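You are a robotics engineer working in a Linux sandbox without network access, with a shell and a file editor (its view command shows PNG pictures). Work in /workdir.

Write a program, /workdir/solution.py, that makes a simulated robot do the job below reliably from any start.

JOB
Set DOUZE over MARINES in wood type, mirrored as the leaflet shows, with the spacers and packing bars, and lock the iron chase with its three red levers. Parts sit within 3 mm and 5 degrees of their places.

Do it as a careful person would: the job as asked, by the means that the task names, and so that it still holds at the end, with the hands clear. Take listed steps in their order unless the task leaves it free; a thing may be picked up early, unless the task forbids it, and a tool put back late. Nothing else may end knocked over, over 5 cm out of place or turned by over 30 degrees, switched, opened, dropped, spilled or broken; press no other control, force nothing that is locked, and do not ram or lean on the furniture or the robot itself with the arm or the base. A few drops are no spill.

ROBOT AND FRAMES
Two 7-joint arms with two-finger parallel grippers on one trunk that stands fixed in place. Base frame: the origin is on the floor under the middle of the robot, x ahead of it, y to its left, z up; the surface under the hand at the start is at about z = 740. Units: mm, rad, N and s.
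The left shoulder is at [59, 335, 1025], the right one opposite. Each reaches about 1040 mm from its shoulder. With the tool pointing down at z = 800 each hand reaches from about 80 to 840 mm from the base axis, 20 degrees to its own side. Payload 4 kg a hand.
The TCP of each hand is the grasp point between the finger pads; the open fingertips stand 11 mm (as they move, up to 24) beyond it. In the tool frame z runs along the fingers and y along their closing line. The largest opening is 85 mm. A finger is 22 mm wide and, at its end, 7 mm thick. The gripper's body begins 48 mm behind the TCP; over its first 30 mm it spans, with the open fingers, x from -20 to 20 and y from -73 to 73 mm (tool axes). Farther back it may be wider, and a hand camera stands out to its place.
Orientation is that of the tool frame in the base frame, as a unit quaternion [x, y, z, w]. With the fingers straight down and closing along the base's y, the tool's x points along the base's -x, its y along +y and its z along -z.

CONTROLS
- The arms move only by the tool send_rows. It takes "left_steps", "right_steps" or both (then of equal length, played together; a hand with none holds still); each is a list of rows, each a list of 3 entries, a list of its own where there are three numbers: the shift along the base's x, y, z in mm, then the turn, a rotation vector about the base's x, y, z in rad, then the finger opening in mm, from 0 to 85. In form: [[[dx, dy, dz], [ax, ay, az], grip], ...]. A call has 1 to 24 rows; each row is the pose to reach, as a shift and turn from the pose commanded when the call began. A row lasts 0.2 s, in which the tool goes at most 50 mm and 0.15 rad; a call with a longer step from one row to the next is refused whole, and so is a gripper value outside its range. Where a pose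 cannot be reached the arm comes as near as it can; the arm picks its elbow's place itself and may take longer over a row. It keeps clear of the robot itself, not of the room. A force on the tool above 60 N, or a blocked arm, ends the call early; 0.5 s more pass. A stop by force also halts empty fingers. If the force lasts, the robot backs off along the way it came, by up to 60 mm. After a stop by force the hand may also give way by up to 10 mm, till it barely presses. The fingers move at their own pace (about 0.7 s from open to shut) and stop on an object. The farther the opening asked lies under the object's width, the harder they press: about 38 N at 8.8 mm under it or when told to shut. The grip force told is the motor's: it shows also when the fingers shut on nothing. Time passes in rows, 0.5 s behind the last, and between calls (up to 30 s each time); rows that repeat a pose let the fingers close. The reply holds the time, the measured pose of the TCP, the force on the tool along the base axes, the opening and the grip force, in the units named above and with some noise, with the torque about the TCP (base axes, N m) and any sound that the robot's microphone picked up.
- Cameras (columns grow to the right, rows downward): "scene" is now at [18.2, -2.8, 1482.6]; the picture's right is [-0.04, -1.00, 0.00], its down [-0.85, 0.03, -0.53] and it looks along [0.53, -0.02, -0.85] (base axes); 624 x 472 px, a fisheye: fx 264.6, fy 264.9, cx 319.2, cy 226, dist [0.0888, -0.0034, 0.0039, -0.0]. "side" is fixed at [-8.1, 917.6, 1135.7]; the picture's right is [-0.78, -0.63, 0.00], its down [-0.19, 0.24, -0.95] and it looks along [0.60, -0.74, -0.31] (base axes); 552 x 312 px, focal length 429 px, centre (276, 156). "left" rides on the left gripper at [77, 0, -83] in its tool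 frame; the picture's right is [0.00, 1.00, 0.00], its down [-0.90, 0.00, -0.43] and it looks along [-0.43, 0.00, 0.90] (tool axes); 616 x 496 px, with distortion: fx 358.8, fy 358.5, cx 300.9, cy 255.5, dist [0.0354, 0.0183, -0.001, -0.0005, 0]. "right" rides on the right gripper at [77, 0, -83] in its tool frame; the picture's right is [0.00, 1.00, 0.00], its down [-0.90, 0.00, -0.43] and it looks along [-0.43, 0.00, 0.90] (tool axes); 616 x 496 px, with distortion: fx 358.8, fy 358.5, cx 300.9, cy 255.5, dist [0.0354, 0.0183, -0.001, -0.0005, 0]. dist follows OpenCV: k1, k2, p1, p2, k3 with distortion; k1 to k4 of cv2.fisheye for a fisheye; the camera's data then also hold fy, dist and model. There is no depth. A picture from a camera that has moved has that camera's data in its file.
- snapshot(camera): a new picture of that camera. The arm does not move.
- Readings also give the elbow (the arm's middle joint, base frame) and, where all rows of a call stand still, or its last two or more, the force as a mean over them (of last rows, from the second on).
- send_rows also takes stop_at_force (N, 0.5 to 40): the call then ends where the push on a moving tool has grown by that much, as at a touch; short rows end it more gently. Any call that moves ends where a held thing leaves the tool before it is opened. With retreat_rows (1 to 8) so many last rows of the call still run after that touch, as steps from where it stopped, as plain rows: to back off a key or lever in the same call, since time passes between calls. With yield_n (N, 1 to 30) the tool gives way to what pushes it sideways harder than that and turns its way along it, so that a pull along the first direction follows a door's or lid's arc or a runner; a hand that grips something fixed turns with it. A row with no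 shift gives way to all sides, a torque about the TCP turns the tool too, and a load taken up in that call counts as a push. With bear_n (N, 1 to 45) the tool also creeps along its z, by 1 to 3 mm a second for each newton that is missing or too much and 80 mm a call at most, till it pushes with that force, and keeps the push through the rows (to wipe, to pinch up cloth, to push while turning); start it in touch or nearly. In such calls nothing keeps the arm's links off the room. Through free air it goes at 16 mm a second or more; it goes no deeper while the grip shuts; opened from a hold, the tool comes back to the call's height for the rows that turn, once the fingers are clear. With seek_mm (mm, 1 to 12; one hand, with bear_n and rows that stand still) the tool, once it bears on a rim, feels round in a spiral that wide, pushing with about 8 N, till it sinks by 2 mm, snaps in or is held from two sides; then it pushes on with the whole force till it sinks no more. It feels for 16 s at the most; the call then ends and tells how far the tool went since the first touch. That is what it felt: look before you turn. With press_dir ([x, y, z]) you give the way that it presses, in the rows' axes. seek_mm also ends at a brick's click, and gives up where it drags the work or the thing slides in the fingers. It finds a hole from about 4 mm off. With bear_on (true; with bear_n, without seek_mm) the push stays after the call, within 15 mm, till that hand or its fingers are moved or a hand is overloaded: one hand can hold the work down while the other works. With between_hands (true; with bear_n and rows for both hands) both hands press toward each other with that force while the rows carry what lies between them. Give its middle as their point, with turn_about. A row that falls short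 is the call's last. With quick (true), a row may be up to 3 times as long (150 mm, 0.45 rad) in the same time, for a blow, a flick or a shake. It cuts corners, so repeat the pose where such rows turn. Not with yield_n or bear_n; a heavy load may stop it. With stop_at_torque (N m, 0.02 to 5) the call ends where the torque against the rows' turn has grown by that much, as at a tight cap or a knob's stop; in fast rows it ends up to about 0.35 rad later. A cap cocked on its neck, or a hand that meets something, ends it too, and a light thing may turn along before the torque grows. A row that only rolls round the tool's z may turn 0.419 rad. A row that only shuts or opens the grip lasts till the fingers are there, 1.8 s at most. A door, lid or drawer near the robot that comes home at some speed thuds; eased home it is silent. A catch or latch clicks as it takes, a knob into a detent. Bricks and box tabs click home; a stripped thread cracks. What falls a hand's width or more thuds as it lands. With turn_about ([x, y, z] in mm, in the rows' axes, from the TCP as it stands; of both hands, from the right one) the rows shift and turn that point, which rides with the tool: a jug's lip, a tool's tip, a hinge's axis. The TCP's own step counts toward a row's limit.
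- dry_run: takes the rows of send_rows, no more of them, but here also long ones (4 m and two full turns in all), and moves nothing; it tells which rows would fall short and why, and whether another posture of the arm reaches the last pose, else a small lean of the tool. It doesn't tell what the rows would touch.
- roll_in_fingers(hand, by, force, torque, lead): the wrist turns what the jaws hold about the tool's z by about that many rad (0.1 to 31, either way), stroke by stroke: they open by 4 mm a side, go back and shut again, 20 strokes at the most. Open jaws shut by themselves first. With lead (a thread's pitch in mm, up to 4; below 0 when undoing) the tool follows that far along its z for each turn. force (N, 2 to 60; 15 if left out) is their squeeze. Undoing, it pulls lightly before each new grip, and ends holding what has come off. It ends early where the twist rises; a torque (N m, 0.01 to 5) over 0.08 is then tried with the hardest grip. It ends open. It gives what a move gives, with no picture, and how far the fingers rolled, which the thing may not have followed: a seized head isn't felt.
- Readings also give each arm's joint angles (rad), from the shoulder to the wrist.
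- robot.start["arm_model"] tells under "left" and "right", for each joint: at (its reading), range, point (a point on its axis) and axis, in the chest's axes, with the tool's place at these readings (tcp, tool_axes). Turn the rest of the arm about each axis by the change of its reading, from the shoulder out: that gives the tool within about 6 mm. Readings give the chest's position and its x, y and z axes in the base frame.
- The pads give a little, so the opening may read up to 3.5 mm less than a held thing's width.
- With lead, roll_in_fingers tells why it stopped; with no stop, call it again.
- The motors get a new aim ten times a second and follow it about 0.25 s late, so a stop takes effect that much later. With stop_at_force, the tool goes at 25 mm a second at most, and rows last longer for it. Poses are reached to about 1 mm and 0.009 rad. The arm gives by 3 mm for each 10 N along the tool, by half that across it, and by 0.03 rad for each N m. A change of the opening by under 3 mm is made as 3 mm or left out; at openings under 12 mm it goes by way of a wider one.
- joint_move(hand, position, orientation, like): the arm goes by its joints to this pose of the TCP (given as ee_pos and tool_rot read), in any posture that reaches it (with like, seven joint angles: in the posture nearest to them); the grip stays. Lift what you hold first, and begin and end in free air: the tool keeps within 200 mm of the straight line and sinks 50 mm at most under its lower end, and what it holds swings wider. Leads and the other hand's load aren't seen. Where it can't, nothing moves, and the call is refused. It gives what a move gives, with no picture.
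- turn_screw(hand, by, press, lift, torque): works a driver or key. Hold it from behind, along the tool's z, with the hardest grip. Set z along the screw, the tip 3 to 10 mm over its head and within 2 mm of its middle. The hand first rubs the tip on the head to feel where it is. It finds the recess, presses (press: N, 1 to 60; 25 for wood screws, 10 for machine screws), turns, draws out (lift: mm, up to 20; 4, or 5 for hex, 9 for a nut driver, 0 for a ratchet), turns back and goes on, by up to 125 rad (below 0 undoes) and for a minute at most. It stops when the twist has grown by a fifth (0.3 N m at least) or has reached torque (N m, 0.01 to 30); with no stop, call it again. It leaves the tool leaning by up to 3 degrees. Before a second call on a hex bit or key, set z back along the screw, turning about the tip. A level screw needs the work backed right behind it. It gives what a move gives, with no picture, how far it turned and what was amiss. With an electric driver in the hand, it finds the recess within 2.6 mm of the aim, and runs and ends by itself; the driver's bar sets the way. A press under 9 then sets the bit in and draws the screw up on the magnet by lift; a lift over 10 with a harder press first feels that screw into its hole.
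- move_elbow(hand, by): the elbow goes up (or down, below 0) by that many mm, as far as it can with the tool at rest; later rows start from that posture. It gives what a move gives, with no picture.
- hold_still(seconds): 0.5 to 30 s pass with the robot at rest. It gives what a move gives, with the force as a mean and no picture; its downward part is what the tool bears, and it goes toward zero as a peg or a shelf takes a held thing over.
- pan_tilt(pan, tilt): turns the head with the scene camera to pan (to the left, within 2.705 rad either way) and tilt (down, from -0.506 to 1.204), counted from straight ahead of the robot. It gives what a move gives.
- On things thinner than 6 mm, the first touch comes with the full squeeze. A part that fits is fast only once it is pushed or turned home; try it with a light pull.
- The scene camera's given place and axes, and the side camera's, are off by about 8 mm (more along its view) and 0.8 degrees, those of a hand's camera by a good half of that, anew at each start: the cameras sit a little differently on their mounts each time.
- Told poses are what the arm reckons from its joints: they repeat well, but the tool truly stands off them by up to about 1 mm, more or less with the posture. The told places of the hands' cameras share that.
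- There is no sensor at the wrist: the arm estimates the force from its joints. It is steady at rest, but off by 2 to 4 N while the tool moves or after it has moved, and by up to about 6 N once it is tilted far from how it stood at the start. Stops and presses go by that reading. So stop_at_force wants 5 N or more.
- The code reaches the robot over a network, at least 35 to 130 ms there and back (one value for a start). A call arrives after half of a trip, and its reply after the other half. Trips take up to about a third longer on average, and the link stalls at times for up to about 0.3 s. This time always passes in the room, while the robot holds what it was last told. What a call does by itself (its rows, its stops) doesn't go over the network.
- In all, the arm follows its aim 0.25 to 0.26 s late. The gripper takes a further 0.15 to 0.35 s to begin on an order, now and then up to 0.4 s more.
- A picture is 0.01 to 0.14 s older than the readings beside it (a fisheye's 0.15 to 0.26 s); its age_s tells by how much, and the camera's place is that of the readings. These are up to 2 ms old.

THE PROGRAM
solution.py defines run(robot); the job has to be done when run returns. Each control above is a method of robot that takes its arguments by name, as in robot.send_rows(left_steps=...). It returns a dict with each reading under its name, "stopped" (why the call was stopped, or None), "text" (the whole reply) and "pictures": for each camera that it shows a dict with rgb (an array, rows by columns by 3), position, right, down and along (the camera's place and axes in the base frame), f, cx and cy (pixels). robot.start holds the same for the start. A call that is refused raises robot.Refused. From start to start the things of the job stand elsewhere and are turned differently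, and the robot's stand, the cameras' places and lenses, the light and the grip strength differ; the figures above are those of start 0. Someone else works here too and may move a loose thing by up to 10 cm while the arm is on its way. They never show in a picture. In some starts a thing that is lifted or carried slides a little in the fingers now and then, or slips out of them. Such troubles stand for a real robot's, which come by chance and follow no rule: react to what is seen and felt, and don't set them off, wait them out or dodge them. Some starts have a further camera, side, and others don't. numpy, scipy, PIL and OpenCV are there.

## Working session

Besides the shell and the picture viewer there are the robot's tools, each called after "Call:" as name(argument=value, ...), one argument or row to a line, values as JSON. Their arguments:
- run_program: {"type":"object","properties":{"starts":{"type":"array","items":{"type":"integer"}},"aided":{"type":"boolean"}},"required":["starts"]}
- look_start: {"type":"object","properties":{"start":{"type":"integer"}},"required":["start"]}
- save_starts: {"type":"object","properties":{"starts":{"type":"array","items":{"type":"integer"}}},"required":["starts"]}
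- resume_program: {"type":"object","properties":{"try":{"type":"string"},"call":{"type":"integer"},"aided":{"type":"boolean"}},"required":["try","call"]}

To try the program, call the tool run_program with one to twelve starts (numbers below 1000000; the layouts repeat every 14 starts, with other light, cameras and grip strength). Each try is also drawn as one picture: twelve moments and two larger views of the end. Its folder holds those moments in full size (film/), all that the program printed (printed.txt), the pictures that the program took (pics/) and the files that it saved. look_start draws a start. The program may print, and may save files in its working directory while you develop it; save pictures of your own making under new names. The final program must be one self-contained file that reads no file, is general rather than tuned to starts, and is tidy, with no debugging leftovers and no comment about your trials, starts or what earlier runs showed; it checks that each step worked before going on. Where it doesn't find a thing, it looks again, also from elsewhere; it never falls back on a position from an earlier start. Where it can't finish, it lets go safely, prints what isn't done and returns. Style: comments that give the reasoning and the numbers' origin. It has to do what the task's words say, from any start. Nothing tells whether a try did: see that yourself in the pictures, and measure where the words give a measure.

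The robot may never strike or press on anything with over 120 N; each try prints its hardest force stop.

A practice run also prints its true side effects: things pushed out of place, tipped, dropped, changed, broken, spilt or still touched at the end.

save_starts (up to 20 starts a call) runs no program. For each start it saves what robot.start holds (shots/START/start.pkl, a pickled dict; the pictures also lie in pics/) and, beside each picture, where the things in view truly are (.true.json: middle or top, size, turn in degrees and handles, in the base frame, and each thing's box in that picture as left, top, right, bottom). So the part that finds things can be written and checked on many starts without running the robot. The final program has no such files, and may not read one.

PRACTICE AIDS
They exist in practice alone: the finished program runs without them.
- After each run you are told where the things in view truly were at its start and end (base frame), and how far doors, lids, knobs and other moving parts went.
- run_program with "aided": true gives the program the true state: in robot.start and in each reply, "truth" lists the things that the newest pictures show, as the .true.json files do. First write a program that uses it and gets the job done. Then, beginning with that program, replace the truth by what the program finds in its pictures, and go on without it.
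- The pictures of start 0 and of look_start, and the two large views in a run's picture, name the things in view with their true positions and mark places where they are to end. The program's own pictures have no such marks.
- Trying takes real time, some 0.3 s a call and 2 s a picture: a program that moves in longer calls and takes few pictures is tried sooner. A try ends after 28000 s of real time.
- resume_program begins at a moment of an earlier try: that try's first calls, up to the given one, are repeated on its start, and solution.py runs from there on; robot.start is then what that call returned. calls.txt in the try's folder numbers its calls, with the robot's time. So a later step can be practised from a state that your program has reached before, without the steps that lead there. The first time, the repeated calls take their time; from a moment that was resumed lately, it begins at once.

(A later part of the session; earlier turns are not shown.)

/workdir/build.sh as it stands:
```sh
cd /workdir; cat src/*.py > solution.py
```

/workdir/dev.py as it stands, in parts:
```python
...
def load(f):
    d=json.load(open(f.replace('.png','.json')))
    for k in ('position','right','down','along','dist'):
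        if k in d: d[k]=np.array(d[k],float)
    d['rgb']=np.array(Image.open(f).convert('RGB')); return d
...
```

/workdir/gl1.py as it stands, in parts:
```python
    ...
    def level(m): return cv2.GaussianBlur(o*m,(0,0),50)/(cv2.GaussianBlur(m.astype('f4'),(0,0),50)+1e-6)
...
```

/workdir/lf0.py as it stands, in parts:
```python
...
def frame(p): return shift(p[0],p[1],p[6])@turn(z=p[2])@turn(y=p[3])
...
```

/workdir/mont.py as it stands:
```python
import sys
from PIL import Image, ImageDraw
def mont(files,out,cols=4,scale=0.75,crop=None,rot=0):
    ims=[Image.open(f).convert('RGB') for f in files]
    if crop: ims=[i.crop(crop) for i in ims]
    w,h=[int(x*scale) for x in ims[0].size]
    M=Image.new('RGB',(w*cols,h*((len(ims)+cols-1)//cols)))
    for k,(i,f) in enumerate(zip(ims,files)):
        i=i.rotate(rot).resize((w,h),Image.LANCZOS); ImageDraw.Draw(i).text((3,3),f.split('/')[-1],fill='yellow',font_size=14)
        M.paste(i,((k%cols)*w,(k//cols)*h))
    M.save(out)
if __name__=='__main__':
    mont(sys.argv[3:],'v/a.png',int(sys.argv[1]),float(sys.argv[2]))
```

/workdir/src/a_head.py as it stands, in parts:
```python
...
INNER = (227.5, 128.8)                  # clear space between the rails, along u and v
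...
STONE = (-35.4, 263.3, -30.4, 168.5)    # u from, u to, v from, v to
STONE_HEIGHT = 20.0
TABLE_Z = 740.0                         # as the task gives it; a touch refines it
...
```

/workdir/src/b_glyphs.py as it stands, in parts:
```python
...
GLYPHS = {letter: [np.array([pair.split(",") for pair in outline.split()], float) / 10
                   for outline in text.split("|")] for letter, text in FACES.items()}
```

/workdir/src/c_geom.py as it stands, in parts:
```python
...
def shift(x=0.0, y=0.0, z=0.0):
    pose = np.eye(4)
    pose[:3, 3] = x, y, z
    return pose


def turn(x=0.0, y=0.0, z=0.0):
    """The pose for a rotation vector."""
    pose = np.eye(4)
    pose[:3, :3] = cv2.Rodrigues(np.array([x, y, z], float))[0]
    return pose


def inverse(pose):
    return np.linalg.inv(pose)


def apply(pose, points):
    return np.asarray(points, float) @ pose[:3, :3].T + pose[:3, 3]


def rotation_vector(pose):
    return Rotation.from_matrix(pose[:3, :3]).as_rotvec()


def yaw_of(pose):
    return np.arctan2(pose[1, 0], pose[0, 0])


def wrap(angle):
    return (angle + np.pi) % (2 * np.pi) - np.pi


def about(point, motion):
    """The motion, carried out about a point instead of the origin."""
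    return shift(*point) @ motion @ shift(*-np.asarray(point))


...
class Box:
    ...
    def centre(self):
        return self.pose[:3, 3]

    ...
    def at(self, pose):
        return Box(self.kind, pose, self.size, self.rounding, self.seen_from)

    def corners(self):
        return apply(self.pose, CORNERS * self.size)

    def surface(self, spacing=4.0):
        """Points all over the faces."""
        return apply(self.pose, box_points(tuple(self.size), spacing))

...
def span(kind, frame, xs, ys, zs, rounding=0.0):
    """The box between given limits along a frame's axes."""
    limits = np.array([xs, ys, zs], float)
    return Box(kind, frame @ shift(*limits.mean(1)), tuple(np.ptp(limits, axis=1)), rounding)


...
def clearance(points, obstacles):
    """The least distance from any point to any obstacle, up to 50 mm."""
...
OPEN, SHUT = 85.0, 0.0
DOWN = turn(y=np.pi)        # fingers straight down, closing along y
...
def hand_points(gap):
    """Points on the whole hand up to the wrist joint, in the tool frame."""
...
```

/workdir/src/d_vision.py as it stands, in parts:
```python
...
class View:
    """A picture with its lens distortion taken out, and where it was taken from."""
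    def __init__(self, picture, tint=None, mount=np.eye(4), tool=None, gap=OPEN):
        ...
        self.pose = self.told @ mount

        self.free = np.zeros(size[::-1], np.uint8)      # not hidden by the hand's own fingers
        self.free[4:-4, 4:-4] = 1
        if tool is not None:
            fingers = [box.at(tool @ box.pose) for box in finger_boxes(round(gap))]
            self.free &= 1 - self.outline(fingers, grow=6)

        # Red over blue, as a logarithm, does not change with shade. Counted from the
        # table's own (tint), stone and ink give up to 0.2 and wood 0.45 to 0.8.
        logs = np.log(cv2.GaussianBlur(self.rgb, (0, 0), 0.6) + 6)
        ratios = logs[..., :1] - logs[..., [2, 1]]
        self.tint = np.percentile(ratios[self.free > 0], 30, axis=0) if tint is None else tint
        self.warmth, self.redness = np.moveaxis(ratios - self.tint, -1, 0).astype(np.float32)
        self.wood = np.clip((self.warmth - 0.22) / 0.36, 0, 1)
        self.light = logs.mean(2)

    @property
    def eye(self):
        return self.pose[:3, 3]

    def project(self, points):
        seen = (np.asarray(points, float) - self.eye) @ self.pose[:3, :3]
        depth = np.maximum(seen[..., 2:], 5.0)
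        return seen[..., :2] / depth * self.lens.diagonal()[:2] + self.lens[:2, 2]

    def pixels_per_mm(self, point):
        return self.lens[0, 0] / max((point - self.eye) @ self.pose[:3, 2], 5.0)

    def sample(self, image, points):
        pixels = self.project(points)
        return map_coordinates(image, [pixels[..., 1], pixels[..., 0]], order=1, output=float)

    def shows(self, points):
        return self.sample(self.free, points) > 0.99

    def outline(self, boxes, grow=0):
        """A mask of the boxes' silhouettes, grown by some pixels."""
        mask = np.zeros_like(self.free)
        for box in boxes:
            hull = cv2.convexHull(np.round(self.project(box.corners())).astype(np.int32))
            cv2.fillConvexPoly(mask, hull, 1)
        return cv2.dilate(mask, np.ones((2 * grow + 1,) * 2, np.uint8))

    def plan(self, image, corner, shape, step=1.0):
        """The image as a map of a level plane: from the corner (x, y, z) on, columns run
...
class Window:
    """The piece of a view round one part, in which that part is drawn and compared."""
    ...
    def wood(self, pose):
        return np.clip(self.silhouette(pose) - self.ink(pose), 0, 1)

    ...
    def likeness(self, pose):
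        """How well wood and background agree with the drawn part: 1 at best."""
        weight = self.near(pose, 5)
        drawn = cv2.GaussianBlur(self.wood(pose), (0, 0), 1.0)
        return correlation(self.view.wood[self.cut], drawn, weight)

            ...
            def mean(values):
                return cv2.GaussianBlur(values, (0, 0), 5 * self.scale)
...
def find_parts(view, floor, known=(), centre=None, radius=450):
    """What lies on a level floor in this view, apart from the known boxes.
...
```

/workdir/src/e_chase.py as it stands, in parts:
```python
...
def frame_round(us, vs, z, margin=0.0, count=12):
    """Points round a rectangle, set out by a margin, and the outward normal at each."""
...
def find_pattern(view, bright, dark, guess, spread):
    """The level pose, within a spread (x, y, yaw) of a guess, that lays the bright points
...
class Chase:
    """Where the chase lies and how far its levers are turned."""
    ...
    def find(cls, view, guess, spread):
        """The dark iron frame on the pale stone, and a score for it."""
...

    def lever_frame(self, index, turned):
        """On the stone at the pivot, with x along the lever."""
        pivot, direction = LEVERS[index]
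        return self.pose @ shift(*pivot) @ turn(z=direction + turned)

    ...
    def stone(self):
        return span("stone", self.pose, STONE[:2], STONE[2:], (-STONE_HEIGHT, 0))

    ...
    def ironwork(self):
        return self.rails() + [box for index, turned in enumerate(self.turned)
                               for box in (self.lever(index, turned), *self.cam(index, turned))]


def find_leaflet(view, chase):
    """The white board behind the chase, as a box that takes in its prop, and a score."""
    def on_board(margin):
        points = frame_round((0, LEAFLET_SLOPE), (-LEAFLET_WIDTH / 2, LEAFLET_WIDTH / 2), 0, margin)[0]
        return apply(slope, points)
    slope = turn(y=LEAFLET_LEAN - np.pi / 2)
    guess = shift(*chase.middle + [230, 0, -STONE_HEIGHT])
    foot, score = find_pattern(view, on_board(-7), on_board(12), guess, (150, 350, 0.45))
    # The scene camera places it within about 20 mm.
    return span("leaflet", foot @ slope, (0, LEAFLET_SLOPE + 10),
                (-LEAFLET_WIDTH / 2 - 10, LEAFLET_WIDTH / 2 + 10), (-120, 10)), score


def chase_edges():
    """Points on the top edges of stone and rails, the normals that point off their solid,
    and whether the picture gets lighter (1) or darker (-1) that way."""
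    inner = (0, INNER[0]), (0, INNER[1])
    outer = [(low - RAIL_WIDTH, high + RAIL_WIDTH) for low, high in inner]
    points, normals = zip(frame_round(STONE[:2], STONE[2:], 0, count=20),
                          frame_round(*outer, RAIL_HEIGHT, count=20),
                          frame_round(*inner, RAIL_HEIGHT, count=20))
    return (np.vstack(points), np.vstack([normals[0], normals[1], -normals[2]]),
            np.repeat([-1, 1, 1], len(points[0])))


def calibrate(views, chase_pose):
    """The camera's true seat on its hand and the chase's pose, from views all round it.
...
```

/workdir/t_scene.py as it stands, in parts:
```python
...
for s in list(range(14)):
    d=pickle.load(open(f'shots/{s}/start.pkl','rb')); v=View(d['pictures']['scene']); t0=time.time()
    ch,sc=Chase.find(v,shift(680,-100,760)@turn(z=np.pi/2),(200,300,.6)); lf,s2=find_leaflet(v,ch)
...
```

```bash
cd /workdir && export OMP_NUM_THREADS=1 && cat > src/f_arm.py <<'E'

# --------------------------------------------------------------------- the arms

class Setback(Exception):
    """A step did not work; look again and try anew."""


class Stuck(Exception):
    """The job cannot be finished."""


# From the arm model: the two long links, and wrist joint to TCP.
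UPPER_ARM, FOREARM, HAND_LENGTH = 420.8, 314.3, 309.5
# What dry runs allow with the elbow where the arm puts it, less a little: the wrist's
# distance from the shoulder, its bend, and the hand's twist from the arm's bearing.
STRETCH = (300.0, 716.0)
MOST_BEND = 1.85
TWIST = np.radians((8.0, 320.0))
ROW_SHIFT, ROW_TURN = 45.0, 0.14        # just under what a row may do
ROWS_A_CALL = 22                        # keeps a call's whole turn under half a circle


def between(start, goal, step):
    """Poses along the straight way, no more than a step apart."""
    way = goal[:3, 3] - start[:3, 3]
    swing = rotation_vector(goal @ inverse(start))
    count = int(max(np.linalg.norm(way) / step, np.linalg.norm(swing) / ROW_TURN)) + 1
    return [shift(*way * share) @ about(start[:3, 3], turn(*swing * share)) @ start
            for share in np.arange(1, count + 1) / count]


def raised(pose, height):
    return shift(z=height) @ pose


class Arm:
    """One arm with its hand and camera. Poses are those of the TCP."""

    def __init__(self, robot, side):
        self.robot, self.side = robot, side
        self.sign = 1 if side == "left" else -1
        start = robot.start
        joints = np.array(start["arm_model"][side]["point"])
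        self.shoulder = start["chest position"] + np.r_[joints[0, :2], joints[1, 2]]
        self.offset = np.zeros(3)       # true place less told place
        self.mount = np.eye(4)          # the camera's true seat in its told frame
        self.tint = None
        self.grip = OPEN
        self.note(start)
        self.camera = inverse(self.pose) @ View(start["pictures"][side]).told

    def note(self, reply):
        self.reply = reply
        self.gap = reply[f"{self.side}_finger_gap"]
        self.force = np.array(reply[f"{self.side}_ft_force"])

    @property
    def pose(self):
        pose = shift(*self.reply[f"{self.side}_ee_pos"] + self.offset)
        pose[:3, :3] = Rotation.from_quat(self.reply[f"{self.side}_tool_rot"]).as_matrix()
        return pose

    def look(self):
        picture = self.robot.snapshot(camera=self.side)["pictures"][self.side]
        picture = dict(picture, position=picture["position"] + self.offset)
        return View(picture, self.tint, self.mount, self.pose, self.gap)

    # A posture is a pose in terms of the arm: the wrist's distance and bearing from the
    # shoulder, the TCP's height, the hand's twist, and its lean in its own turned axes.
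    # The way between two reachable postures is reachable too, and it keeps a held
    # part level.

    def posture(self, pose):
        wrist = pose[:3, 3] - HAND_LENGTH * pose[:3, 2] - self.shoulder
        bearing = np.arctan2(wrist[1], wrist[0])
        hinge = np.cross([0, 0, -1.0], pose[:3, 2])
        lean = hinge * np.arccos(np.clip(-pose[2, 2], -1, 1)) / max(np.linalg.norm(hinge), 1e-9)
        yaw = yaw_of(turn(*-lean) @ pose @ DOWN)
        twist = wrap(self.sign * (yaw - bearing) - TWIST.mean()) + TWIST.mean()
        return np.array([np.hypot(*wrist[:2]), bearing, pose[2, 3], twist,
                         *apply(turn(z=-yaw), lean)[:2]])

    def pose_in(self, posture):
        radius, bearing, height, twist, *lean = posture
        pose = turn(z=bearing + self.sign * twist) @ turn(*lean) @ DOWN
        wrist = self.shoulder + radius * np.array([np.cos(bearing), np.sin(bearing), 0])
        return shift(*(wrist + HAND_LENGTH * pose[:3, 2])[:2], height) @ pose

    def reaches(self, *poses):
        for pose in poses:
            wrist = pose[:3, 3] - HAND_LENGTH * pose[:3, 2] - self.shoulder
            stretch = np.linalg.norm(wrist)
            _, bearing, _, twist, _, _ = self.posture(pose)
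            if not (STRETCH[0] < stretch < STRETCH[1] and TWIST[0] < twist < TWIST[1]
                    and -1.3 < self.sign * bearing < 1.4):
                return False
            slope = np.arcsin(wrist[2] / stretch) - np.arccos(
                (FOREARM ** 2 + stretch ** 2 - UPPER_ARM ** 2) / (2 * FOREARM * stretch))
            forearm = turn(z=bearing) @ turn(y=-slope)
            if np.arccos(forearm[:3, 0] @ pose[:3, 2]) > MOST_BEND:
                return False
        return True

    def route(self, start, goal, obstacles, load=()):
        """Poses from start to goal that keep clear, if need be by drawing the hand in and
        up on the way. load: points on what the hand holds, in the tool frame."""
        points = np.vstack([hand_points(round(self.grip))[::7], np.reshape(load, (-1, 3))])
        first, last = self.posture(start), self.posture(goal)
        room = min(12.0, *(clearance(apply(end, points), obstacles) - 1 for end in (start, goal)))
        for inward, upward in ((0, 0), (0, 50), (70, 0), (70, 70), (160, 30), (160, 140), (260, 80)):
            shares = np.linspace(0, 1, 241)[:, None]
            bulge = np.sin(np.pi * shares) * [-inward, 0, upward, 0, 0, 0]
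            path = [start]
            for pose in map(self.pose_in, first + shares * (last - first) + bulge):
                if (np.linalg.norm((pose - path[-1])[:3, 3]) > 0.8 * ROW_SHIFT or np.trace(
                        pose[:3, :3] @ path[-1][:3, :3].T) < 1 + 2 * np.cos(0.75 * ROW_TURN)):
                    path.append(pose)
            if self.reaches(*path[2:]) and all(
                    clearance(apply(pose, points), obstacles) > room for pose in path[1:]):
                path.append(goal)
                return [pose for a, b in zip(path, path[1:]) for pose in between(a, b, ROW_SHIFT)]
        raise Setback("no clear way for the hand")

    def play(self, poses, **options):
        """Go through the poses. Gives the reason if the robot stopped on the way."""
        for first in range(0, len(poses), ROWS_A_CALL):
            # Rows count from the commanded pose, which the measured one follows closely.
            last, rows = self.pose, []
            for pose in poses[first:first + ROWS_A_CALL]:
                rows.append([(pose - last)[:3, 3].tolist(),
                             rotation_vector(pose @ inverse(last)).tolist(), float(self.grip)])
            self.note(self.robot.send_rows(**{f"{self.side}_steps": rows}, **options))
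            if self.reply["stopped"]:
                return self.reply["stopped"]
            if np.linalg.norm((self.pose - pose)[:3, 3]) > 12 or np.linalg.norm(
                    rotation_vector(pose @ inverse(self.pose))) > 0.08:
                return "the arm fell short"
        return None

    def follow(self, poses):
        """A way through free air. The last pose is held, so that the hand comes to rest."""
        stop = self.play([*poses, poses[-1]])
        if stop:
            raise Setback(stop)

    def move(self, goal, step=ROW_SHIFT):
        self.follow(between(self.pose, goal, step))

    def feel(self, goal, step, force):
        """Go straight until the push has grown by that force. Tells whether it did.

        A stop takes a little over a row to act, and each mm beyond a touch adds 3 to
        7 N, so short steps make a gentle touch."""
        stop = self.play(between(self.pose, goal, step), stop_at_force=force)
        if stop and "force" not in stop and "blocked" not in stop:
            raise Setback(stop)
        return bool(stop)

    def set_grip(self, grip):
        self.grip = float(np.clip(grip, SHUT, OPEN))
        self.play([self.pose])
E
cat > src/g_bench.py <<'E'

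# ---------------------------------------------------------- what lies on the table

class Bench:
    """All that is known of the table: what stands, what lies loose and what is set."""

    def __init__(self, chase, leaflet):
        self.chase, self.leaflet = chase, leaflet
        self.loose, self.set = [], []

    @property
    def table_z(self):
        return self.chase.pose[2, 3] - STONE_HEIGHT

    def floor_under(self, point):
        on_stone = self.chase.stone().distance(np.array([[*point[:2], self.table_z + 10]]))[0] < 0
        return self.table_z + STONE_HEIGHT * on_stone

    def standing(self):
        return [self.leaflet, self.chase.stone(), *self.chase.ironwork()]

    def things(self, without=None):
        return [box for box in self.standing() + self.set + self.loose if box is not without]

    def obstacles(self, floor, without=None):
        """What stands higher than a floor."""
        return [box for box in self.things(without) if box.centre[2] + box.height / 2 > floor + 1]

    def clutter(self, without=None):
        """What could hide a part or be taken for its wood."""
        return [box for box in self.things(without) if box.kind not in ("stone", "rail", "cam", "post")]

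    def replace(self, old, new):
        self.loose = [box for box in self.loose if box is not old] + ([new] if new else [])

    def observe(self, view, centre, radius):
        """Bring what is known of the table round a spot up to date with a picture."""
        on_table = [box for box in self.loose if self.floor_under(box.centre) == self.table_z]
        known = [box for box in self.things() if box not in on_table]
        for old in on_table:
            top = old.surface(5.0)
            top = top[top[:, 2] > old.centre[2]]
            hidden = view.sample(np.float32(view.outline(known)), top).any()
            if view.shows(top).all() and not hidden and view.sample(view.wood, top).mean() < 0.12:
                self.replace(old, None)
        parts, strays = find_parts(view, self.table_z, known, centre, radius)
        for new in parts + strays:
            rivals = [old for old in self.loose if old in on_table and min(
                old.distance(new.centre[None]), new.distance(old.centre[None])) < 2]
            # A nearer look counts for more, as long as this picture agrees with it.
            if any(old.kind != "wood" and (new.kind == "wood" or old.seen_from < 0.8 * new.seen_from)
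                   and Window(view, old).likeness(old.pose) > 0.6 for old in rivals):
                continue
            self.loose = [box for box in self.loose if box not in rivals] + [new]
E
cat > src/i_job.py <<'E'

# ---------------------------------------------------------------------- the job

HOVER = 60.0        # fingertips travel this high over the table: clear of letters on the stone
SIGHT = np.array([0.0, -0.2, 1.0]) / np.hypot(0.2, 1.0)     # in the picture, above the fingers


class Job:
    def __init__(self, robot):
        self.robot = robot
        self.arms = [Arm(robot, "left"), Arm(robot, "right")]
        self.bench = None

    # ------------------------------------------------------------ getting about

    def park(self, arm):
        """Draw a hand back to its own side, out of the other's way and the head's view."""
        spot = arm.pose_in([330.0, arm.sign * 0.25, TABLE_Z + 260, np.pi / 4, 0, 0])
        if np.linalg.norm((spot - arm.pose)[:3, 3]) > 20:
            self.rise(arm)
            arm.follow(arm.route(arm.pose, spot, self.bench.things() if self.bench else []))

    def rise(self, arm):
        """Straight up until the fingertips are clear of everything that lies about."""
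        lowest = apply(arm.pose, hand_points(round(arm.grip)))[:, 2].min()
        missing = (self.bench.table_z if self.bench else TABLE_Z) + HOVER - lowest
        if missing > 3:
            arm.move(raised(arm.pose, missing), 12)

    def travel(self, arm, goal, grip=None, load=()):
        for other in self.arms:
            if other is not arm:
                self.park(other)
        self.rise(arm)
        arm.grip = arm.grip if grip is None else grip
        arm.follow(arm.route(arm.pose, goal, self.bench.things(), load))

    def look_at(self, target, distance, arms=None, yaws=None):
        """A picture of a spot from as nearly straight above as a hand can get."""
        options = []
        for arm in arms or self.arms:
            outward = np.arctan2(*(target - arm.shoulder)[1::-1])
            here = arm.posture(arm.pose)
            sight = arm.camera[:3, :3] @ SIGHT
            for yaw, lean in itertools.product(yaws or np.radians(np.arange(0, 360, 30)),
                                               np.radians((0, 12, 24, 36, 48, -15))):
                pose = turn(z=outward) @ turn(y=-lean) @ turn(z=yaw - outward) @ DOWN
                pose = shift(*target - apply(pose, arm.camera[:3, 3] + distance * sight)) @ pose
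                if arm.reaches(pose):
                    there = arm.posture(pose)
                    slant = np.arccos(-pose[2, :3] @ sight)
                    cost = (3 * max(slant, 0.3) + abs(lean) + 0.2 * abs(there[3] - here[3])
                            + 0.5 * abs(there[1]))
                    options.append((cost, arm, pose))
        for _, arm, pose in sorted(options, key=lambda option: option[0]):
            hand = apply(pose, hand_points(round(arm.grip)))
            ray = np.linspace(apply(pose, arm.camera[:3, 3]), target, 12)
            if (hand[:, 2].min() > self.bench.table_z + HOVER
                    and clearance(np.vstack([hand, ray]), [self.bench.leaflet]) > 20):
                self.travel(arm, pose)
                return arm.look()
        raise Setback("no hand can look at that spot")

    # ---------------------------------------------------------- finding the way

    def find_fixtures(self):
        """Chase and leaflet, roughly, with the head's camera."""
        for arm in self.arms:
            self.park(arm)
        ahead = shift(680, -100, TABLE_Z + STONE_HEIGHT) @ turn(z=np.pi / 2)
        for pan, tilt in ((0.0, 0.85), (0.25, 0.95), (-0.25, 0.75)):
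            self.robot.pan_tilt(pan=pan, tilt=tilt)
            self.robot.hold_still(seconds=0.5)
            view = View(self.robot.snapshot(camera="scene")["pictures"]["scene"])
            chase, chase_score = Chase.find(view, ahead, (240, 320, 0.6))
            leaflet, leaflet_score = find_leaflet(view, chase)
            note("fixtures", chase.pose[:2, 3], chase_score, leaflet.centre, leaflet_score)
            if min(chase_score, leaflet_score) > 0.45:
                self.bench = Bench(chase, leaflet)
                return
        raise Stuck("the chase and the leaflet were not found")

    def gauge(self, arm):
        """Seat a hand's camera and find the chase as this arm reckons it."""
        chase, views = self.bench.chase, []
        arm.grip = SHUT
        for degrees, distance in ((0, 270), (50, 210), (100, 250), (150, 210), (200, 250),
                                  (245, 210), (285, 240)):
            try:
                views.append(self.look_at(chase.middle, distance, [arm],
                                          [arm.sign * np.radians(degrees)]))
            except Setback:
                continue
        if len(views) < 4:
            raise Setback("too few views of the chase")
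        found = Chase.find(views[0], chase.pose, (48, 48, 0.12))[0]
        pose = calibrate(views, found.pose)[1]
        pose[2, 3] = self.touch_stone(arm, pose)
        arm.mount, pose, misfit = calibrate(views, pose)
        note(arm.side, len(views), arm.mount[:3, 3], rotation_vector(arm.mount) * 1000, pose[:3, 3],
             np.degrees(yaw_of(pose)), misfit)
        if misfit > 1.0:
            raise Setback("the pictures of the chase do not agree")
        table = apply(pose, frame_round(STONE[:2], STONE[2:], -STONE_HEIGHT, 25, 20)[0])
        arm.tint = np.median([view.tint + [view.sample(ratio, spot[None])[0]
                                           for ratio in (view.warmth, view.redness)]
                              for view in views for spot in table[view.shows(table)]], axis=0)
        return pose

    def touch_stone(self, arm, chase_pose):
        """The height of the stone, by a touch in the empty middle of the chase."""
        for lean, flip in itertools.product(np.radians((0, 8, 16, 24)), (0, np.pi)):
            pose = turn(y=-lean) @ turn(z=flip) @ DOWN
            tips = apply(pose, hand_points(SHUT))[:, 2].min()
            pose = shift(*apply(chase_pose, [INNER[0] / 2 + 30 * arm.sign, 65, -tips])) @ pose
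            if arm.reaches(pose, raised(pose, 50)):
                self.travel(arm, raised(pose, 50), SHUT)
                if not (arm.feel(raised(pose, 4), 4, 8) or arm.feel(raised(pose, -25), 1, 7)):
                    raise Setback("the stone was not felt")
                height = apply(arm.pose, hand_points(SHUT))[:, 2].min()
                self.rise(arm)
                return height
        raise Stuck("the chase is out of reach")

    def get_bearings(self):
        self.find_fixtures()
        poses = [retried(self.gauge, arm) for arm in self.arms]
        found = [Chase(pose) for pose in poses]
        chase = Chase(poses[0] @ about([INNER[0] / 2, INNER[1] / 2, 0],
                                       turn(z=wrap(yaw_of(poses[1]) - yaw_of(poses[0])) / 2)))
        for arm, own in zip(self.arms, found):
            arm.offset = chase.middle - own.middle
        # The head camera's error is much the same at the leaflet as at the chase.
        error = shift(*chase.middle - self.bench.chase.middle)
        self.bench = Bench(chase, self.bench.leaflet.at(error @ self.bench.leaflet.pose))

    def inspect(self, spot, distance, radius):
        """Look at a spot of the table, if a hand can, and note what lies there."""
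        try:
            view = self.look_at(np.r_[spot[:2], self.bench.table_z], distance)
        except Setback as why:
            note("inspect", spot, why)
            return
        self.bench.observe(view, spot, radius)

    def survey(self, stagger=0.0):
        """Go over all the table within reach of the chase. From 270 mm a picture takes in
        400 by 250 mm, and letters can be read in it."""
        middle = self.bench.chase.middle
        for row, y in enumerate((-450, -150, 150, 450)):
            for x in (-240, -80, 80, 240)[::1 if row % 2 else -1]:
                self.inspect(middle + [x - 60 * stagger, y * (1 - 0.3 * stagger), 0], 270, 260)
        for box in list(self.bench.loose):
            if box in self.bench.loose and (box.kind == "wood" or box.seen_from > 330):
                self.inspect(box.centre, 230 if max(box.size) > 70 else 180, 130)


def retried(step, *arguments, tries=3):
    for attempt in range(tries):
        try:
            return step(*arguments)
        except Setback as why:
            note("setback", why)
            if attempt == tries - 1:
                raise Stuck(str(why))
E
cat > src/z_dev.py <<'E'


import pickle, time
np.set_printoptions(precision=2, suppress=True, linewidth=160)
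def note(*a):
    print(*[round(float(x), 2) if isinstance(x, (float, np.floating)) else x for x in a], flush=True)

LOG = []
_look = Arm.look
def look(self):
    v = _look(self)
    LOG.append(dict(side=self.side, pose=self.pose, gap=self.gap, offset=self.offset.copy(), mount=self.mount, tint=self.tint, told=v.told))
    return v
Arm.look = look

def show(boxes):
    note(" | ".join(f"{b.kind} {b.centre[0]:.1f} {b.centre[1]:.1f} {np.degrees(yaw_of(b.pose)):.0f} @{b.seen_from:.0f}" for b in sorted(boxes, key=lambda b: b.kind)))

def run(robot):
    job = Job(robot)
    try:
        job.get_bearings()
        job.survey()
        show(job.bench.loose)
        for b in list(job.bench.loose):
            if b.kind in GLYPHS:
                job.look_at(b.centre, 150, yaws=list(np.radians([[0, 30, 330], [150, 180, 210]][int(b.centre[0]) % 2])))
    finally:
        pickle.dump(dict(log=LOG, chase=job.bench.chase.pose, leaflet=vars(job.bench.leaflet), loose=[vars(b) for b in job.bench.loose],
                         arms={a.side: (a.mount, a.tint, a.offset) for a in job.arms}), open("log.pkl", "wb"))
E
python3 - <<'E'
import re
p='src/e_chase.py'; s=open(p).read()
s=s.replace("""    foot, score = find_pattern(view, on_board(-7), on_board(12), guess, (150, 350, 0.45))""","""    foot, score = find_pattern(view, np.vstack([on_board(-7), on_board(-25)]),
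                               np.vstack([on_board(12), on_board(35)]), guess, (150, 350, 0.45))""")
open(p,'w').write(s)
E
sh build.sh && python3 t_scene.py | head -14
```

```text
0 1.5 [669. -53.] 90 0.68 leaf [737.  66. 740.] 1 0.49
1 1.6 [756. -33.] 89 0.65 leaf [904.  34. 740.] -1 0.7
2 1.7 [ 716. -140.] 91 0.66 leaf [1007.   17.  740.] -9 0.4
3 1.6 [ 660. -133.] 90 0.43 leaf [811. -54. 740.] -7 0.41
4 1.5 [ 637. -129.] 90 0.68 leaf [942.  -9. 740.] 1 0.42
5 1.5 [ 676. -141.] 90 0.65 leaf [ 805. -112.  740.] 1 0.44
6 1.7 [649. -92.] 89 0.68 leaf [812.  77. 740.] 0 0.69
7 1.7 [ 668. -139.] 91 0.67 leaf [809. -58. 740.] -2 0.56
8 1.6 [ 762. -193.] 91 0.6 leaf [914.  16. 740.] 1 0.48
9 1.7 [758. -51.] 90 0.66 leaf [928.  24. 740.] -1 0.42
10 1.7 [ 698. -140.] 89 0.68 leaf [843. -47. 740.] 2 0.58
11 1.7 [722. -79.] 91 0.63 leaf [856. 112. 740.] 4 0.63
12 1.6 [ 659. -143.] 90 0.64 leaf [820. -57. 740.] -3 0.55
13 1.9 [720. -92.] 91 0.58 leaf [860.  39. 740.] 7 0.51
```

Call:
run_program(
  starts=[0],
)

```text
start 0: the program crashed; ended at 140 s after 73 calls; force stops 0; side effects: none; picture: runs/006_start0/film.png
truly, at the start (base frame, mm): blank spacer middle [635.0, -232.0, 748.0], turned 48.0 degrees; letter d block middle [427.0, 6.0, 752.0], turned -108.0 degrees; letter o block middle [390.0, 108.0, 752.0], turned -163.0 degrees; letter u block middle [535.0, -295.0, 752.0], turned -9.0 degrees; letter z block middle [662.0, -148.0, 752.0], turned -51.0 degrees; letter e block middle [453.0, -211.0, 752.0], turned 17.0 degrees; blank spacer middle [692.0, -206.0, 748.0], turned -36.0 degrees; letter m block middle [860.0, 389.0, 752.0], turned -180.0 degrees; letter a block middle [457.0, 485.0, 752.0], turned 146.0 degrees; letter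 r block middle [557.0, 267.0, 752.0], turned 83.0 degrees; letter i block middle [405.0, 332.0, 752.0], turned -49.0 degrees; letter n block middle [603.0, -174.0, 752.0], turned 110.0 degrees; letter e block middle [394.0, -53.0, 752.0], turned -23.0 degrees; letter s block middle [373.0, 161.0, 752.0], turned -81.0 degrees; thin spacing strip middle [703.0, 497.0, 748.0], turned 94.0 degrees; short packing bar middle [629.0, 422.0, 748.0], turned 89.0 degrees
truly, at the end (base frame, mm): blank spacer middle [635.0, -232.0, 748.0], turned 48.0 degrees; letter d block middle [427.0, 6.0, 752.0], turned -108.0 degrees; letter o block middle [390.0, 108.0, 752.0], turned -163.0 degrees; letter u block middle [535.0, -295.0, 752.0], turned -9.0 degrees; letter z block middle [662.0, -148.0, 752.0], turned -51.0 degrees; letter e block middle [453.0, -211.0, 752.0], turned 17.0 degrees; blank spacer middle [692.0, -206.0, 748.0], turned -36.0 degrees; letter m block middle [860.0, 389.0, 752.0], turned -180.0 degrees; letter a block middle [457.0, 485.0, 752.0], turned 146.0 degrees; letter r block middle [557.0, 267.0, 752.0], turned 83.0 degrees; letter i block middle [405.0, 332.0, 752.0], turned -49.0 degrees; letter n block middle [603.0, -174.0, 752.0], turned 110.0 degrees; letter e block middle [394.0, -53.0, 752.0], turned -23.0 degrees; letter s block middle [373.0, 161.0, 752.0], turned -81.0 degrees; thin spacing strip middle [703.0, 497.0, 748.0], turned 94.0 degrees; short packing bar middle [629.0, 422.0, 748.0], turned 89.0 degrees
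fixtures [669.33 -53.78] 0.69 [864.01  69.55 849.33] 0.69
left 7 [ 2.65  3.19 -4.21] [-2.75  1.68 -4.35] [653.29 -44.22 759.88] 89.65 0.36
right 6 [ 5.09 -1.88  3.11] [1.35 4.74 6.33] [654.49 -44.53 758.61] 90.0 0.24
inspect [829.58 -80.08 759.88] no hand can look at that spot
inspect [829.58 219.92 759.88] no hand can look at that spot
A 456.6 486.3 -34 @262 | C 508.7 339.0 -85 @264 | D 428.5 6.6 72 @285 | E 395.8 -53.6 158 @267 | E 452.9 -213.6 -165 @300 | I 407.9 334.5 -47 @315 | N 603.8 -175.3 -70 @280 | O 390.5 106.9 -163 @286 | P 579.2 338.5 89 @232 | R 557.5 268.6 -97 @273 | S 373.9 160.3 98 @269 | U 535.1 -294.3 172 @249 | Z 662.6 -148.5 -52 @273 | long bar 370.6 -437.2 80 @315 | short bar 628.9 422.3 179 @226 | spacer 692.6 -207.4 143 @310 | spacer 635.0 -233.8 -134 @316 | strip 704.3 497.7 94 @257
Traceback (most recent call last):
  File "solution.py", line 1146, in run
    job.look_at(b.centre, 150, yaws=list(np.radians([[0, 30, 330], [150, 180, 210]][int(b.centre[0]) % 2])))
    ~~~~~~~~~~~^^^^^^^^^^^^^^^^^^^^^^^^^^^^^^^^^^^^^^^^^^^^^^^^^^^^^^^^^^^^^^^^^^^^^^^^^^^^^^^^^^^^^^^^^^^^^
  File "solution.py", line 1016, in look_at
    raise Setback("no hand can look at that spot")
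<run_path>.Setback: no hand can look at that spot
```

```bash
cd /workdir && ls src runs/006_start0 runs/006_start0/pics | grep -v json | tr '\n' ' ' && python3 mont.py 5 0.62 $(ls runs/006_start0/pics/*.png | tail -n 15)
```

```text
runs/006_start0: calls.txt film film.png log.pkl pics printed.txt solution.py  runs/006_start0/pics: 000_left.png 000_right.png 000_scene.png 000_side.png 006_scene.png 009_left.png 011_left.png 014_left.png 016_left.png 019_left.png 021_left.png 023_left.png 035_right.png 038_right.png 040_right.png 043_right.png 045_right.png 048_right.png 058_right.png 060_right.png 062_right.png 065_right.png 067_right.png 070_right.png 072_right.png 076_left.png 079_left.png 081_left.png 084_left.png 087_left.png 089_left.png 091_left.png 094_left.png  src: a_head.py b_glyphs.py c_geom.py d_vision.py e_chase.py f_arm.py g_bench.py i_job.py z_dev.py 
```

View /workdir/v/a.png

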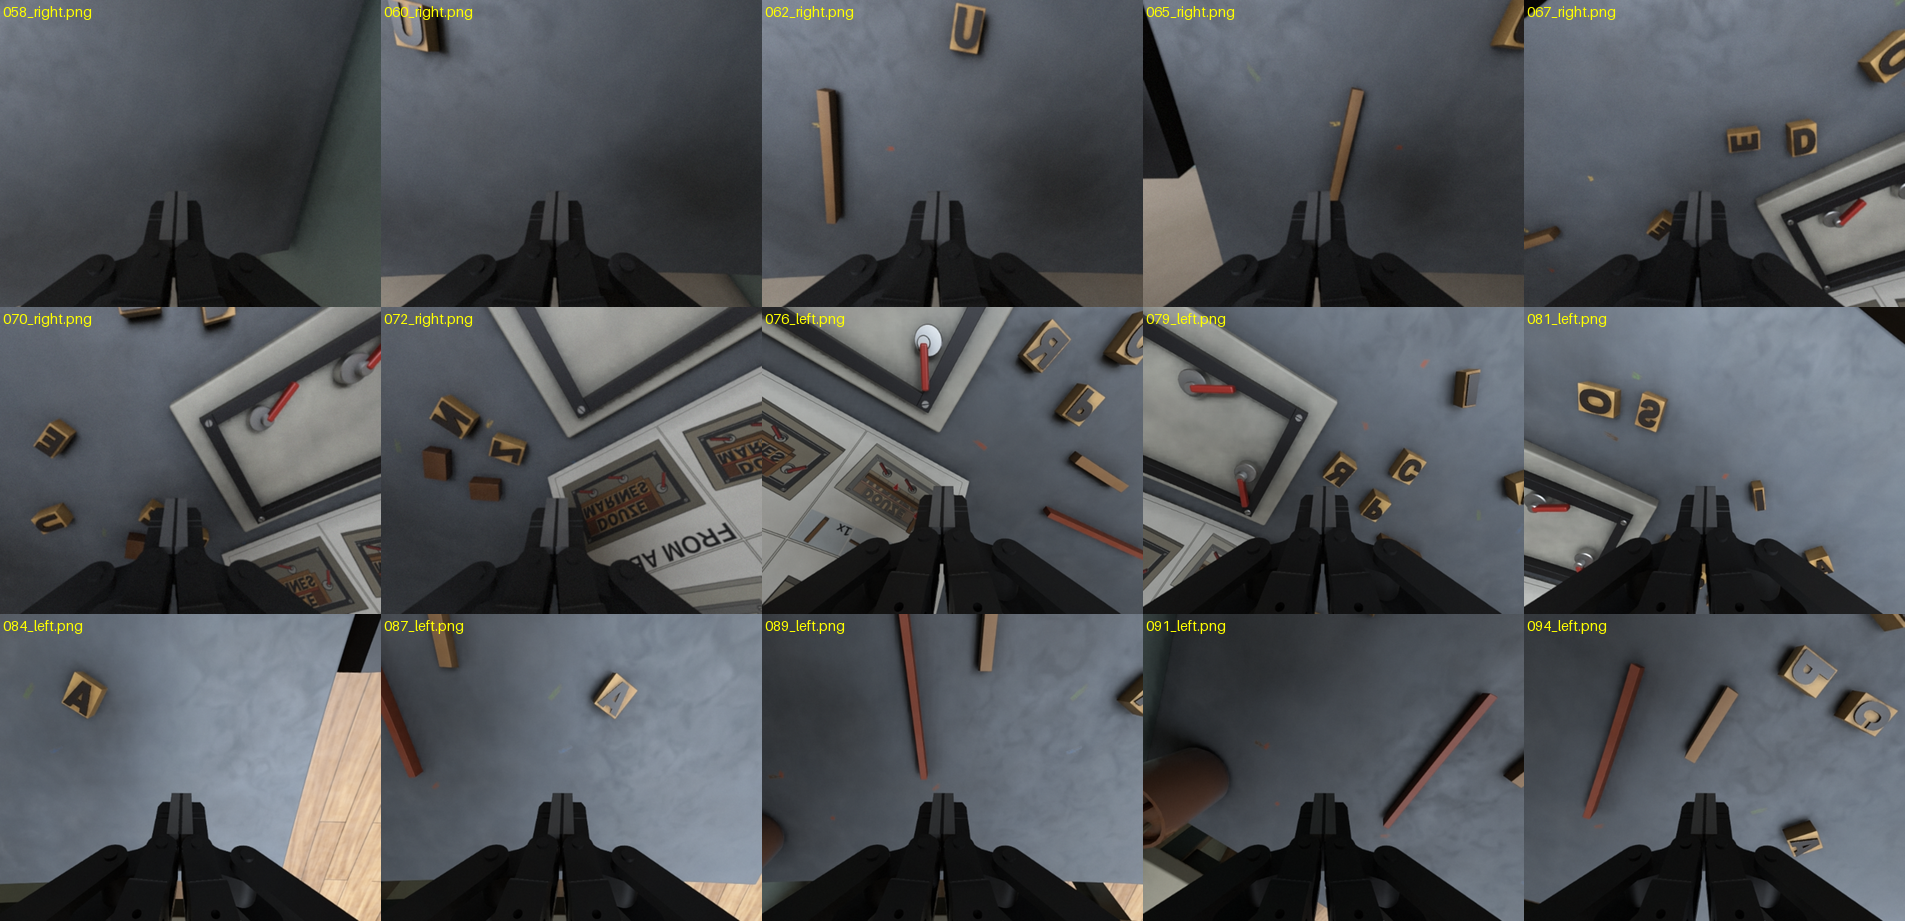

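```bash
cd /workdir && export OMP_NUM_THREADS=1 && python3 - <<'E'
p='src/d_vision.py'; s=open(p).read()
old=s[s.index("        # Red over blue, as a logarithm"):s.index("    @property\n    def eye")]
new='''        logs = np.log(cv2.GaussianBlur(self.rgb, (0, 0), 0.6) + 6)
        self.light = logs.mean(2)
        self.ratios = logs[..., :1] - logs[..., [2, 1]]
        self.balance(np.zeros(2) if tint is None else tint)

    def balance(self, tint):
        """Red over blue, as a logarithm, does not change with shade. Counted from the
        table's own (the tint), stone and ink give up to 0.2 and wood 0.45 to 0.8.
        Red less blue, the glow, is near zero off wood too, and blurs without a bias."""
        self.warmth, self.redness = np.moveaxis(self.ratios - tint, -1, 0).astype(np.float32)
        self.wood = np.clip((self.warmth - 0.22) / 0.36, 0, 1)
        self.glow = self.rgb[..., 0] - np.float32(np.exp(tint[0] + 0.1)) * self.rgb[..., 2]

    def tints(self, points):
        return np.stack([self.sample(self.ratios[..., k], points[self.shows(points)])
                         for k in (0, 1)], 1)

'''
s=s.replace(old,new); open(p,'w').write(s)

p='src/e_chase.py'; s=open(p).read()
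s=s.replace('''    def lever_frame(self''','''    def table_tint(self, views):
        """The colour of the table round the stone, to one camera."""
        table = apply(self.pose, frame_round(STONE[:2], STONE[2:], -STONE_HEIGHT, 28, 20)[0])
        return np.median(np.vstack([view.tints(table) for view in views]), axis=0)

    def lever_frame(self''')
s=s.replace('''def chase_edges():''','''def find_patches(view, chase, leaflet):
    """The wood-coloured patches on the table, in the head's picture: spots where parts may
    lie, and boxes for the patches that are too broad for a part, such as the pencil pot."""
    view.balance(chase.table_tint([view]))
    corner = chase.middle - [400, 800, STONE_HEIGHT - 10]
    free = 1 - view.outline([chase.stone(), *chase.ironwork(), leaflet])
    wood = np.uint8(view.plan(view.wood * free, corner, (400, 533), 3) > 0.25)
    wood = cv2.morphologyEx(wood, cv2.MORPH_CLOSE, np.ones((3, 3), np.uint8))
    spots, tall = [], []
    for outline in cv2.findContours(wood, cv2.RETR_EXTERNAL, cv2.CHAIN_APPROX_NONE)[0]:
        points = corner + 3 * np.c_[outline[:, 0], np.zeros(len(outline))]
        area = 9 * cv2.contourArea(outline)
        middle = points.mean(0)
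        if 150 < area < 6500 and middle[0] - chase.middle[0] < 400:
            spots.append(middle)
        elif 6500 < area < 50000 and middle[0] > chase.middle[0]:
            # A tall thing's picture is drawn out away from the camera; its foot is nearest.
            rays = points - [*view.eye[:2], corner[2]]
            nearest = rays[np.linalg.norm(rays, axis=1).argmin()]
            foot = np.r_[view.eye[:2], corner[2]] + nearest * (1 + 35 / np.linalg.norm(nearest))
            tall.append(span("pot", shift(*foot), (-65, 65), (-65, 65), (-10, 230), 65))
    return spots, tall


def chase_edges():''')
open(p,'w').write(s)

p='src/g_bench.py'; s=open(p).read()
s=s.replace('''    def __init__(self, chase, leaflet):
        self.chase, self.leaflet = chase, leaflet
''','''    def __init__(self, chase, tall):
        self.chase, self.tall = chase, tall
''').replace("[self.leaflet, self.chase.stone()","[*self.tall, self.chase.stone()")
open(p,'w').write(s)

p='src/i_job.py'; s=open(p).read()
s=s.replace("[self.bench.leaflet]) > 20","self.bench.tall) > 15")
s=s.replace('''                self.bench = Bench(chase, leaflet)
                return
''','''                spots, tall = find_patches(view, chase, leaflet)
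                self.bench = Bench(chase, [leaflet, *tall])
                return np.reshape(spots, (-1, 3))
''').replace('"""Chase and leaflet, roughly, with the head\'s camera."""','"""What stands on the table, roughly, with the head\'s camera. Gives the spots\n        that look like wood."""')
a=s.index("        table = apply(pose, frame_round"); b=s.index("        return pose\n\n    def touch_stone")
s=s[:a]+"        arm.tint = Chase(pose).table_tint(views)\n"+s[b:]
s=s.replace("        self.find_fixtures()\n","        spots = self.find_fixtures()\n")
a=s.index("        # The head camera's error"); b=s.index("def retried")
s=s[:a]+'''        # The head camera's error is much the same round the chase as at it.
        error = shift(*chase.middle - self.bench.chase.middle)
        self.bench = Bench(chase, [box.at(error @ box.pose) for box in self.bench.tall])
        return apply(error, spots)

    def inspect(self, spot, distance, radius):
        """Look at a spot of the table, if a hand can, and note what lies there."""
        try:
            view = self.look_at(np.r_[spot[:2], self.bench.table_z + 10], distance)
        except Setback as why:
            note("inspect", spot, why)
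            return None
        self.bench.observe(view, spot, radius)
        return view

    def survey(self, spots):
        """Look at all these spots, from right to left, from near enough to read a letter."""
        spots = spots[np.argsort(spots[:, 1])]
        around = np.array(list(itertools.product((-25, 25), (-25, 25), [0])))
        while len(spots):
            aim = spots[np.linalg.norm(spots - spots[0], axis=1) < 150].mean(0)
            view = self.inspect(aim, 270, 280)
            if view is None or not view.shows(spots[0] + around).all():
                view = self.inspect(spots[0], 240, 280)
            spots = spots[1:]
            if view is not None and len(spots):
                spots = spots[~view.shows(spots[:, None] + around).all(1)
                              | (np.linalg.norm(spots - view.eye, axis=1) > 330)
                              | (view.sample(np.float32(view.outline(self.bench.tall)), spots) > 0)]
        for box in list(self.bench.loose):
            if box in self.bench.loose and (box.kind == "wood" or box.seen_from > 330):
                self.inspect(box.centre, 240 if max(box.size) > 70 else 200, 130)


'''+s[b:]
open(p,'w').write(s)

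p='src/z_dev.py'; s=open(p).read()
a=s.index("        job.get_bearings()"); b=s.index("    finally")
s=s[:a]+'''        spots = job.get_bearings()
        note(len(spots), [(b.kind, b.centre) for b in job.bench.tall])
        job.survey(spots)
        show(job.bench.loose)
        for a in job.arms: a.grip = 40
        for b in sorted(job.bench.loose, key=lambda b: b.centre[1]):
            try: job.look_at(b.centre, 190, yaws=list(np.radians(np.array([0, 30, 60]) + 90 * (int(b.centre[0]) % 4))))
            except Setback as e: note(b.kind, e)
'''+s[b:]
s=s.replace("leaflet=vars(job.bench.leaflet)","tall=[vars(b) for b in job.bench.tall]")
open(p,'w').write(s)
E
sh build.sh; cat > t_patch.py <<'E'
from t_find import *
ims=[]
for f in ['runs/006_start0/pics/006_scene.png']+[f'shots/{s}/pics/000_scene.png' for s in (1,6,8,9,10)]:
    v=View(load(f)); ch,sc=Chase.find(v,shift(680,-100,760)@turn(z=np.pi/2),(200,300,.6)); lf,s2=find_leaflet(v,ch)
    sp,tall=find_patches(v,ch,lf); print(len(sp),[(b.centre-ch.middle).round() for b in tall])
    im=np.clip(v.rgb*110/v.rgb[300:600,400:800].mean(),0,255).astype('u1')
    for b in tall+[lf]: cv2.polylines(im,[cv2.convexHull(np.int32(v.project(b.corners())))],True,(0,255,0),1)
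    for q in sp: cv2.circle(im,np.int32(v.project(q)),11,(255,0,255),1)
    ims.append(im[200:700,320:960])
Image.fromarray(np.vstack([np.hstack(ims[i:i+3]) for i in (0,3)])).save('v/a.png')
E
python3 t_patch.py
```

```text
23 [array([345., 607., 100.])]
22 [array([349., 611., 100.])]
21 [array([357., 640., 100.])]
19 [array([345., 618., 100.])]
20 [array([343., 608., 100.])]
18 [array([359., 610., 100.])]
```

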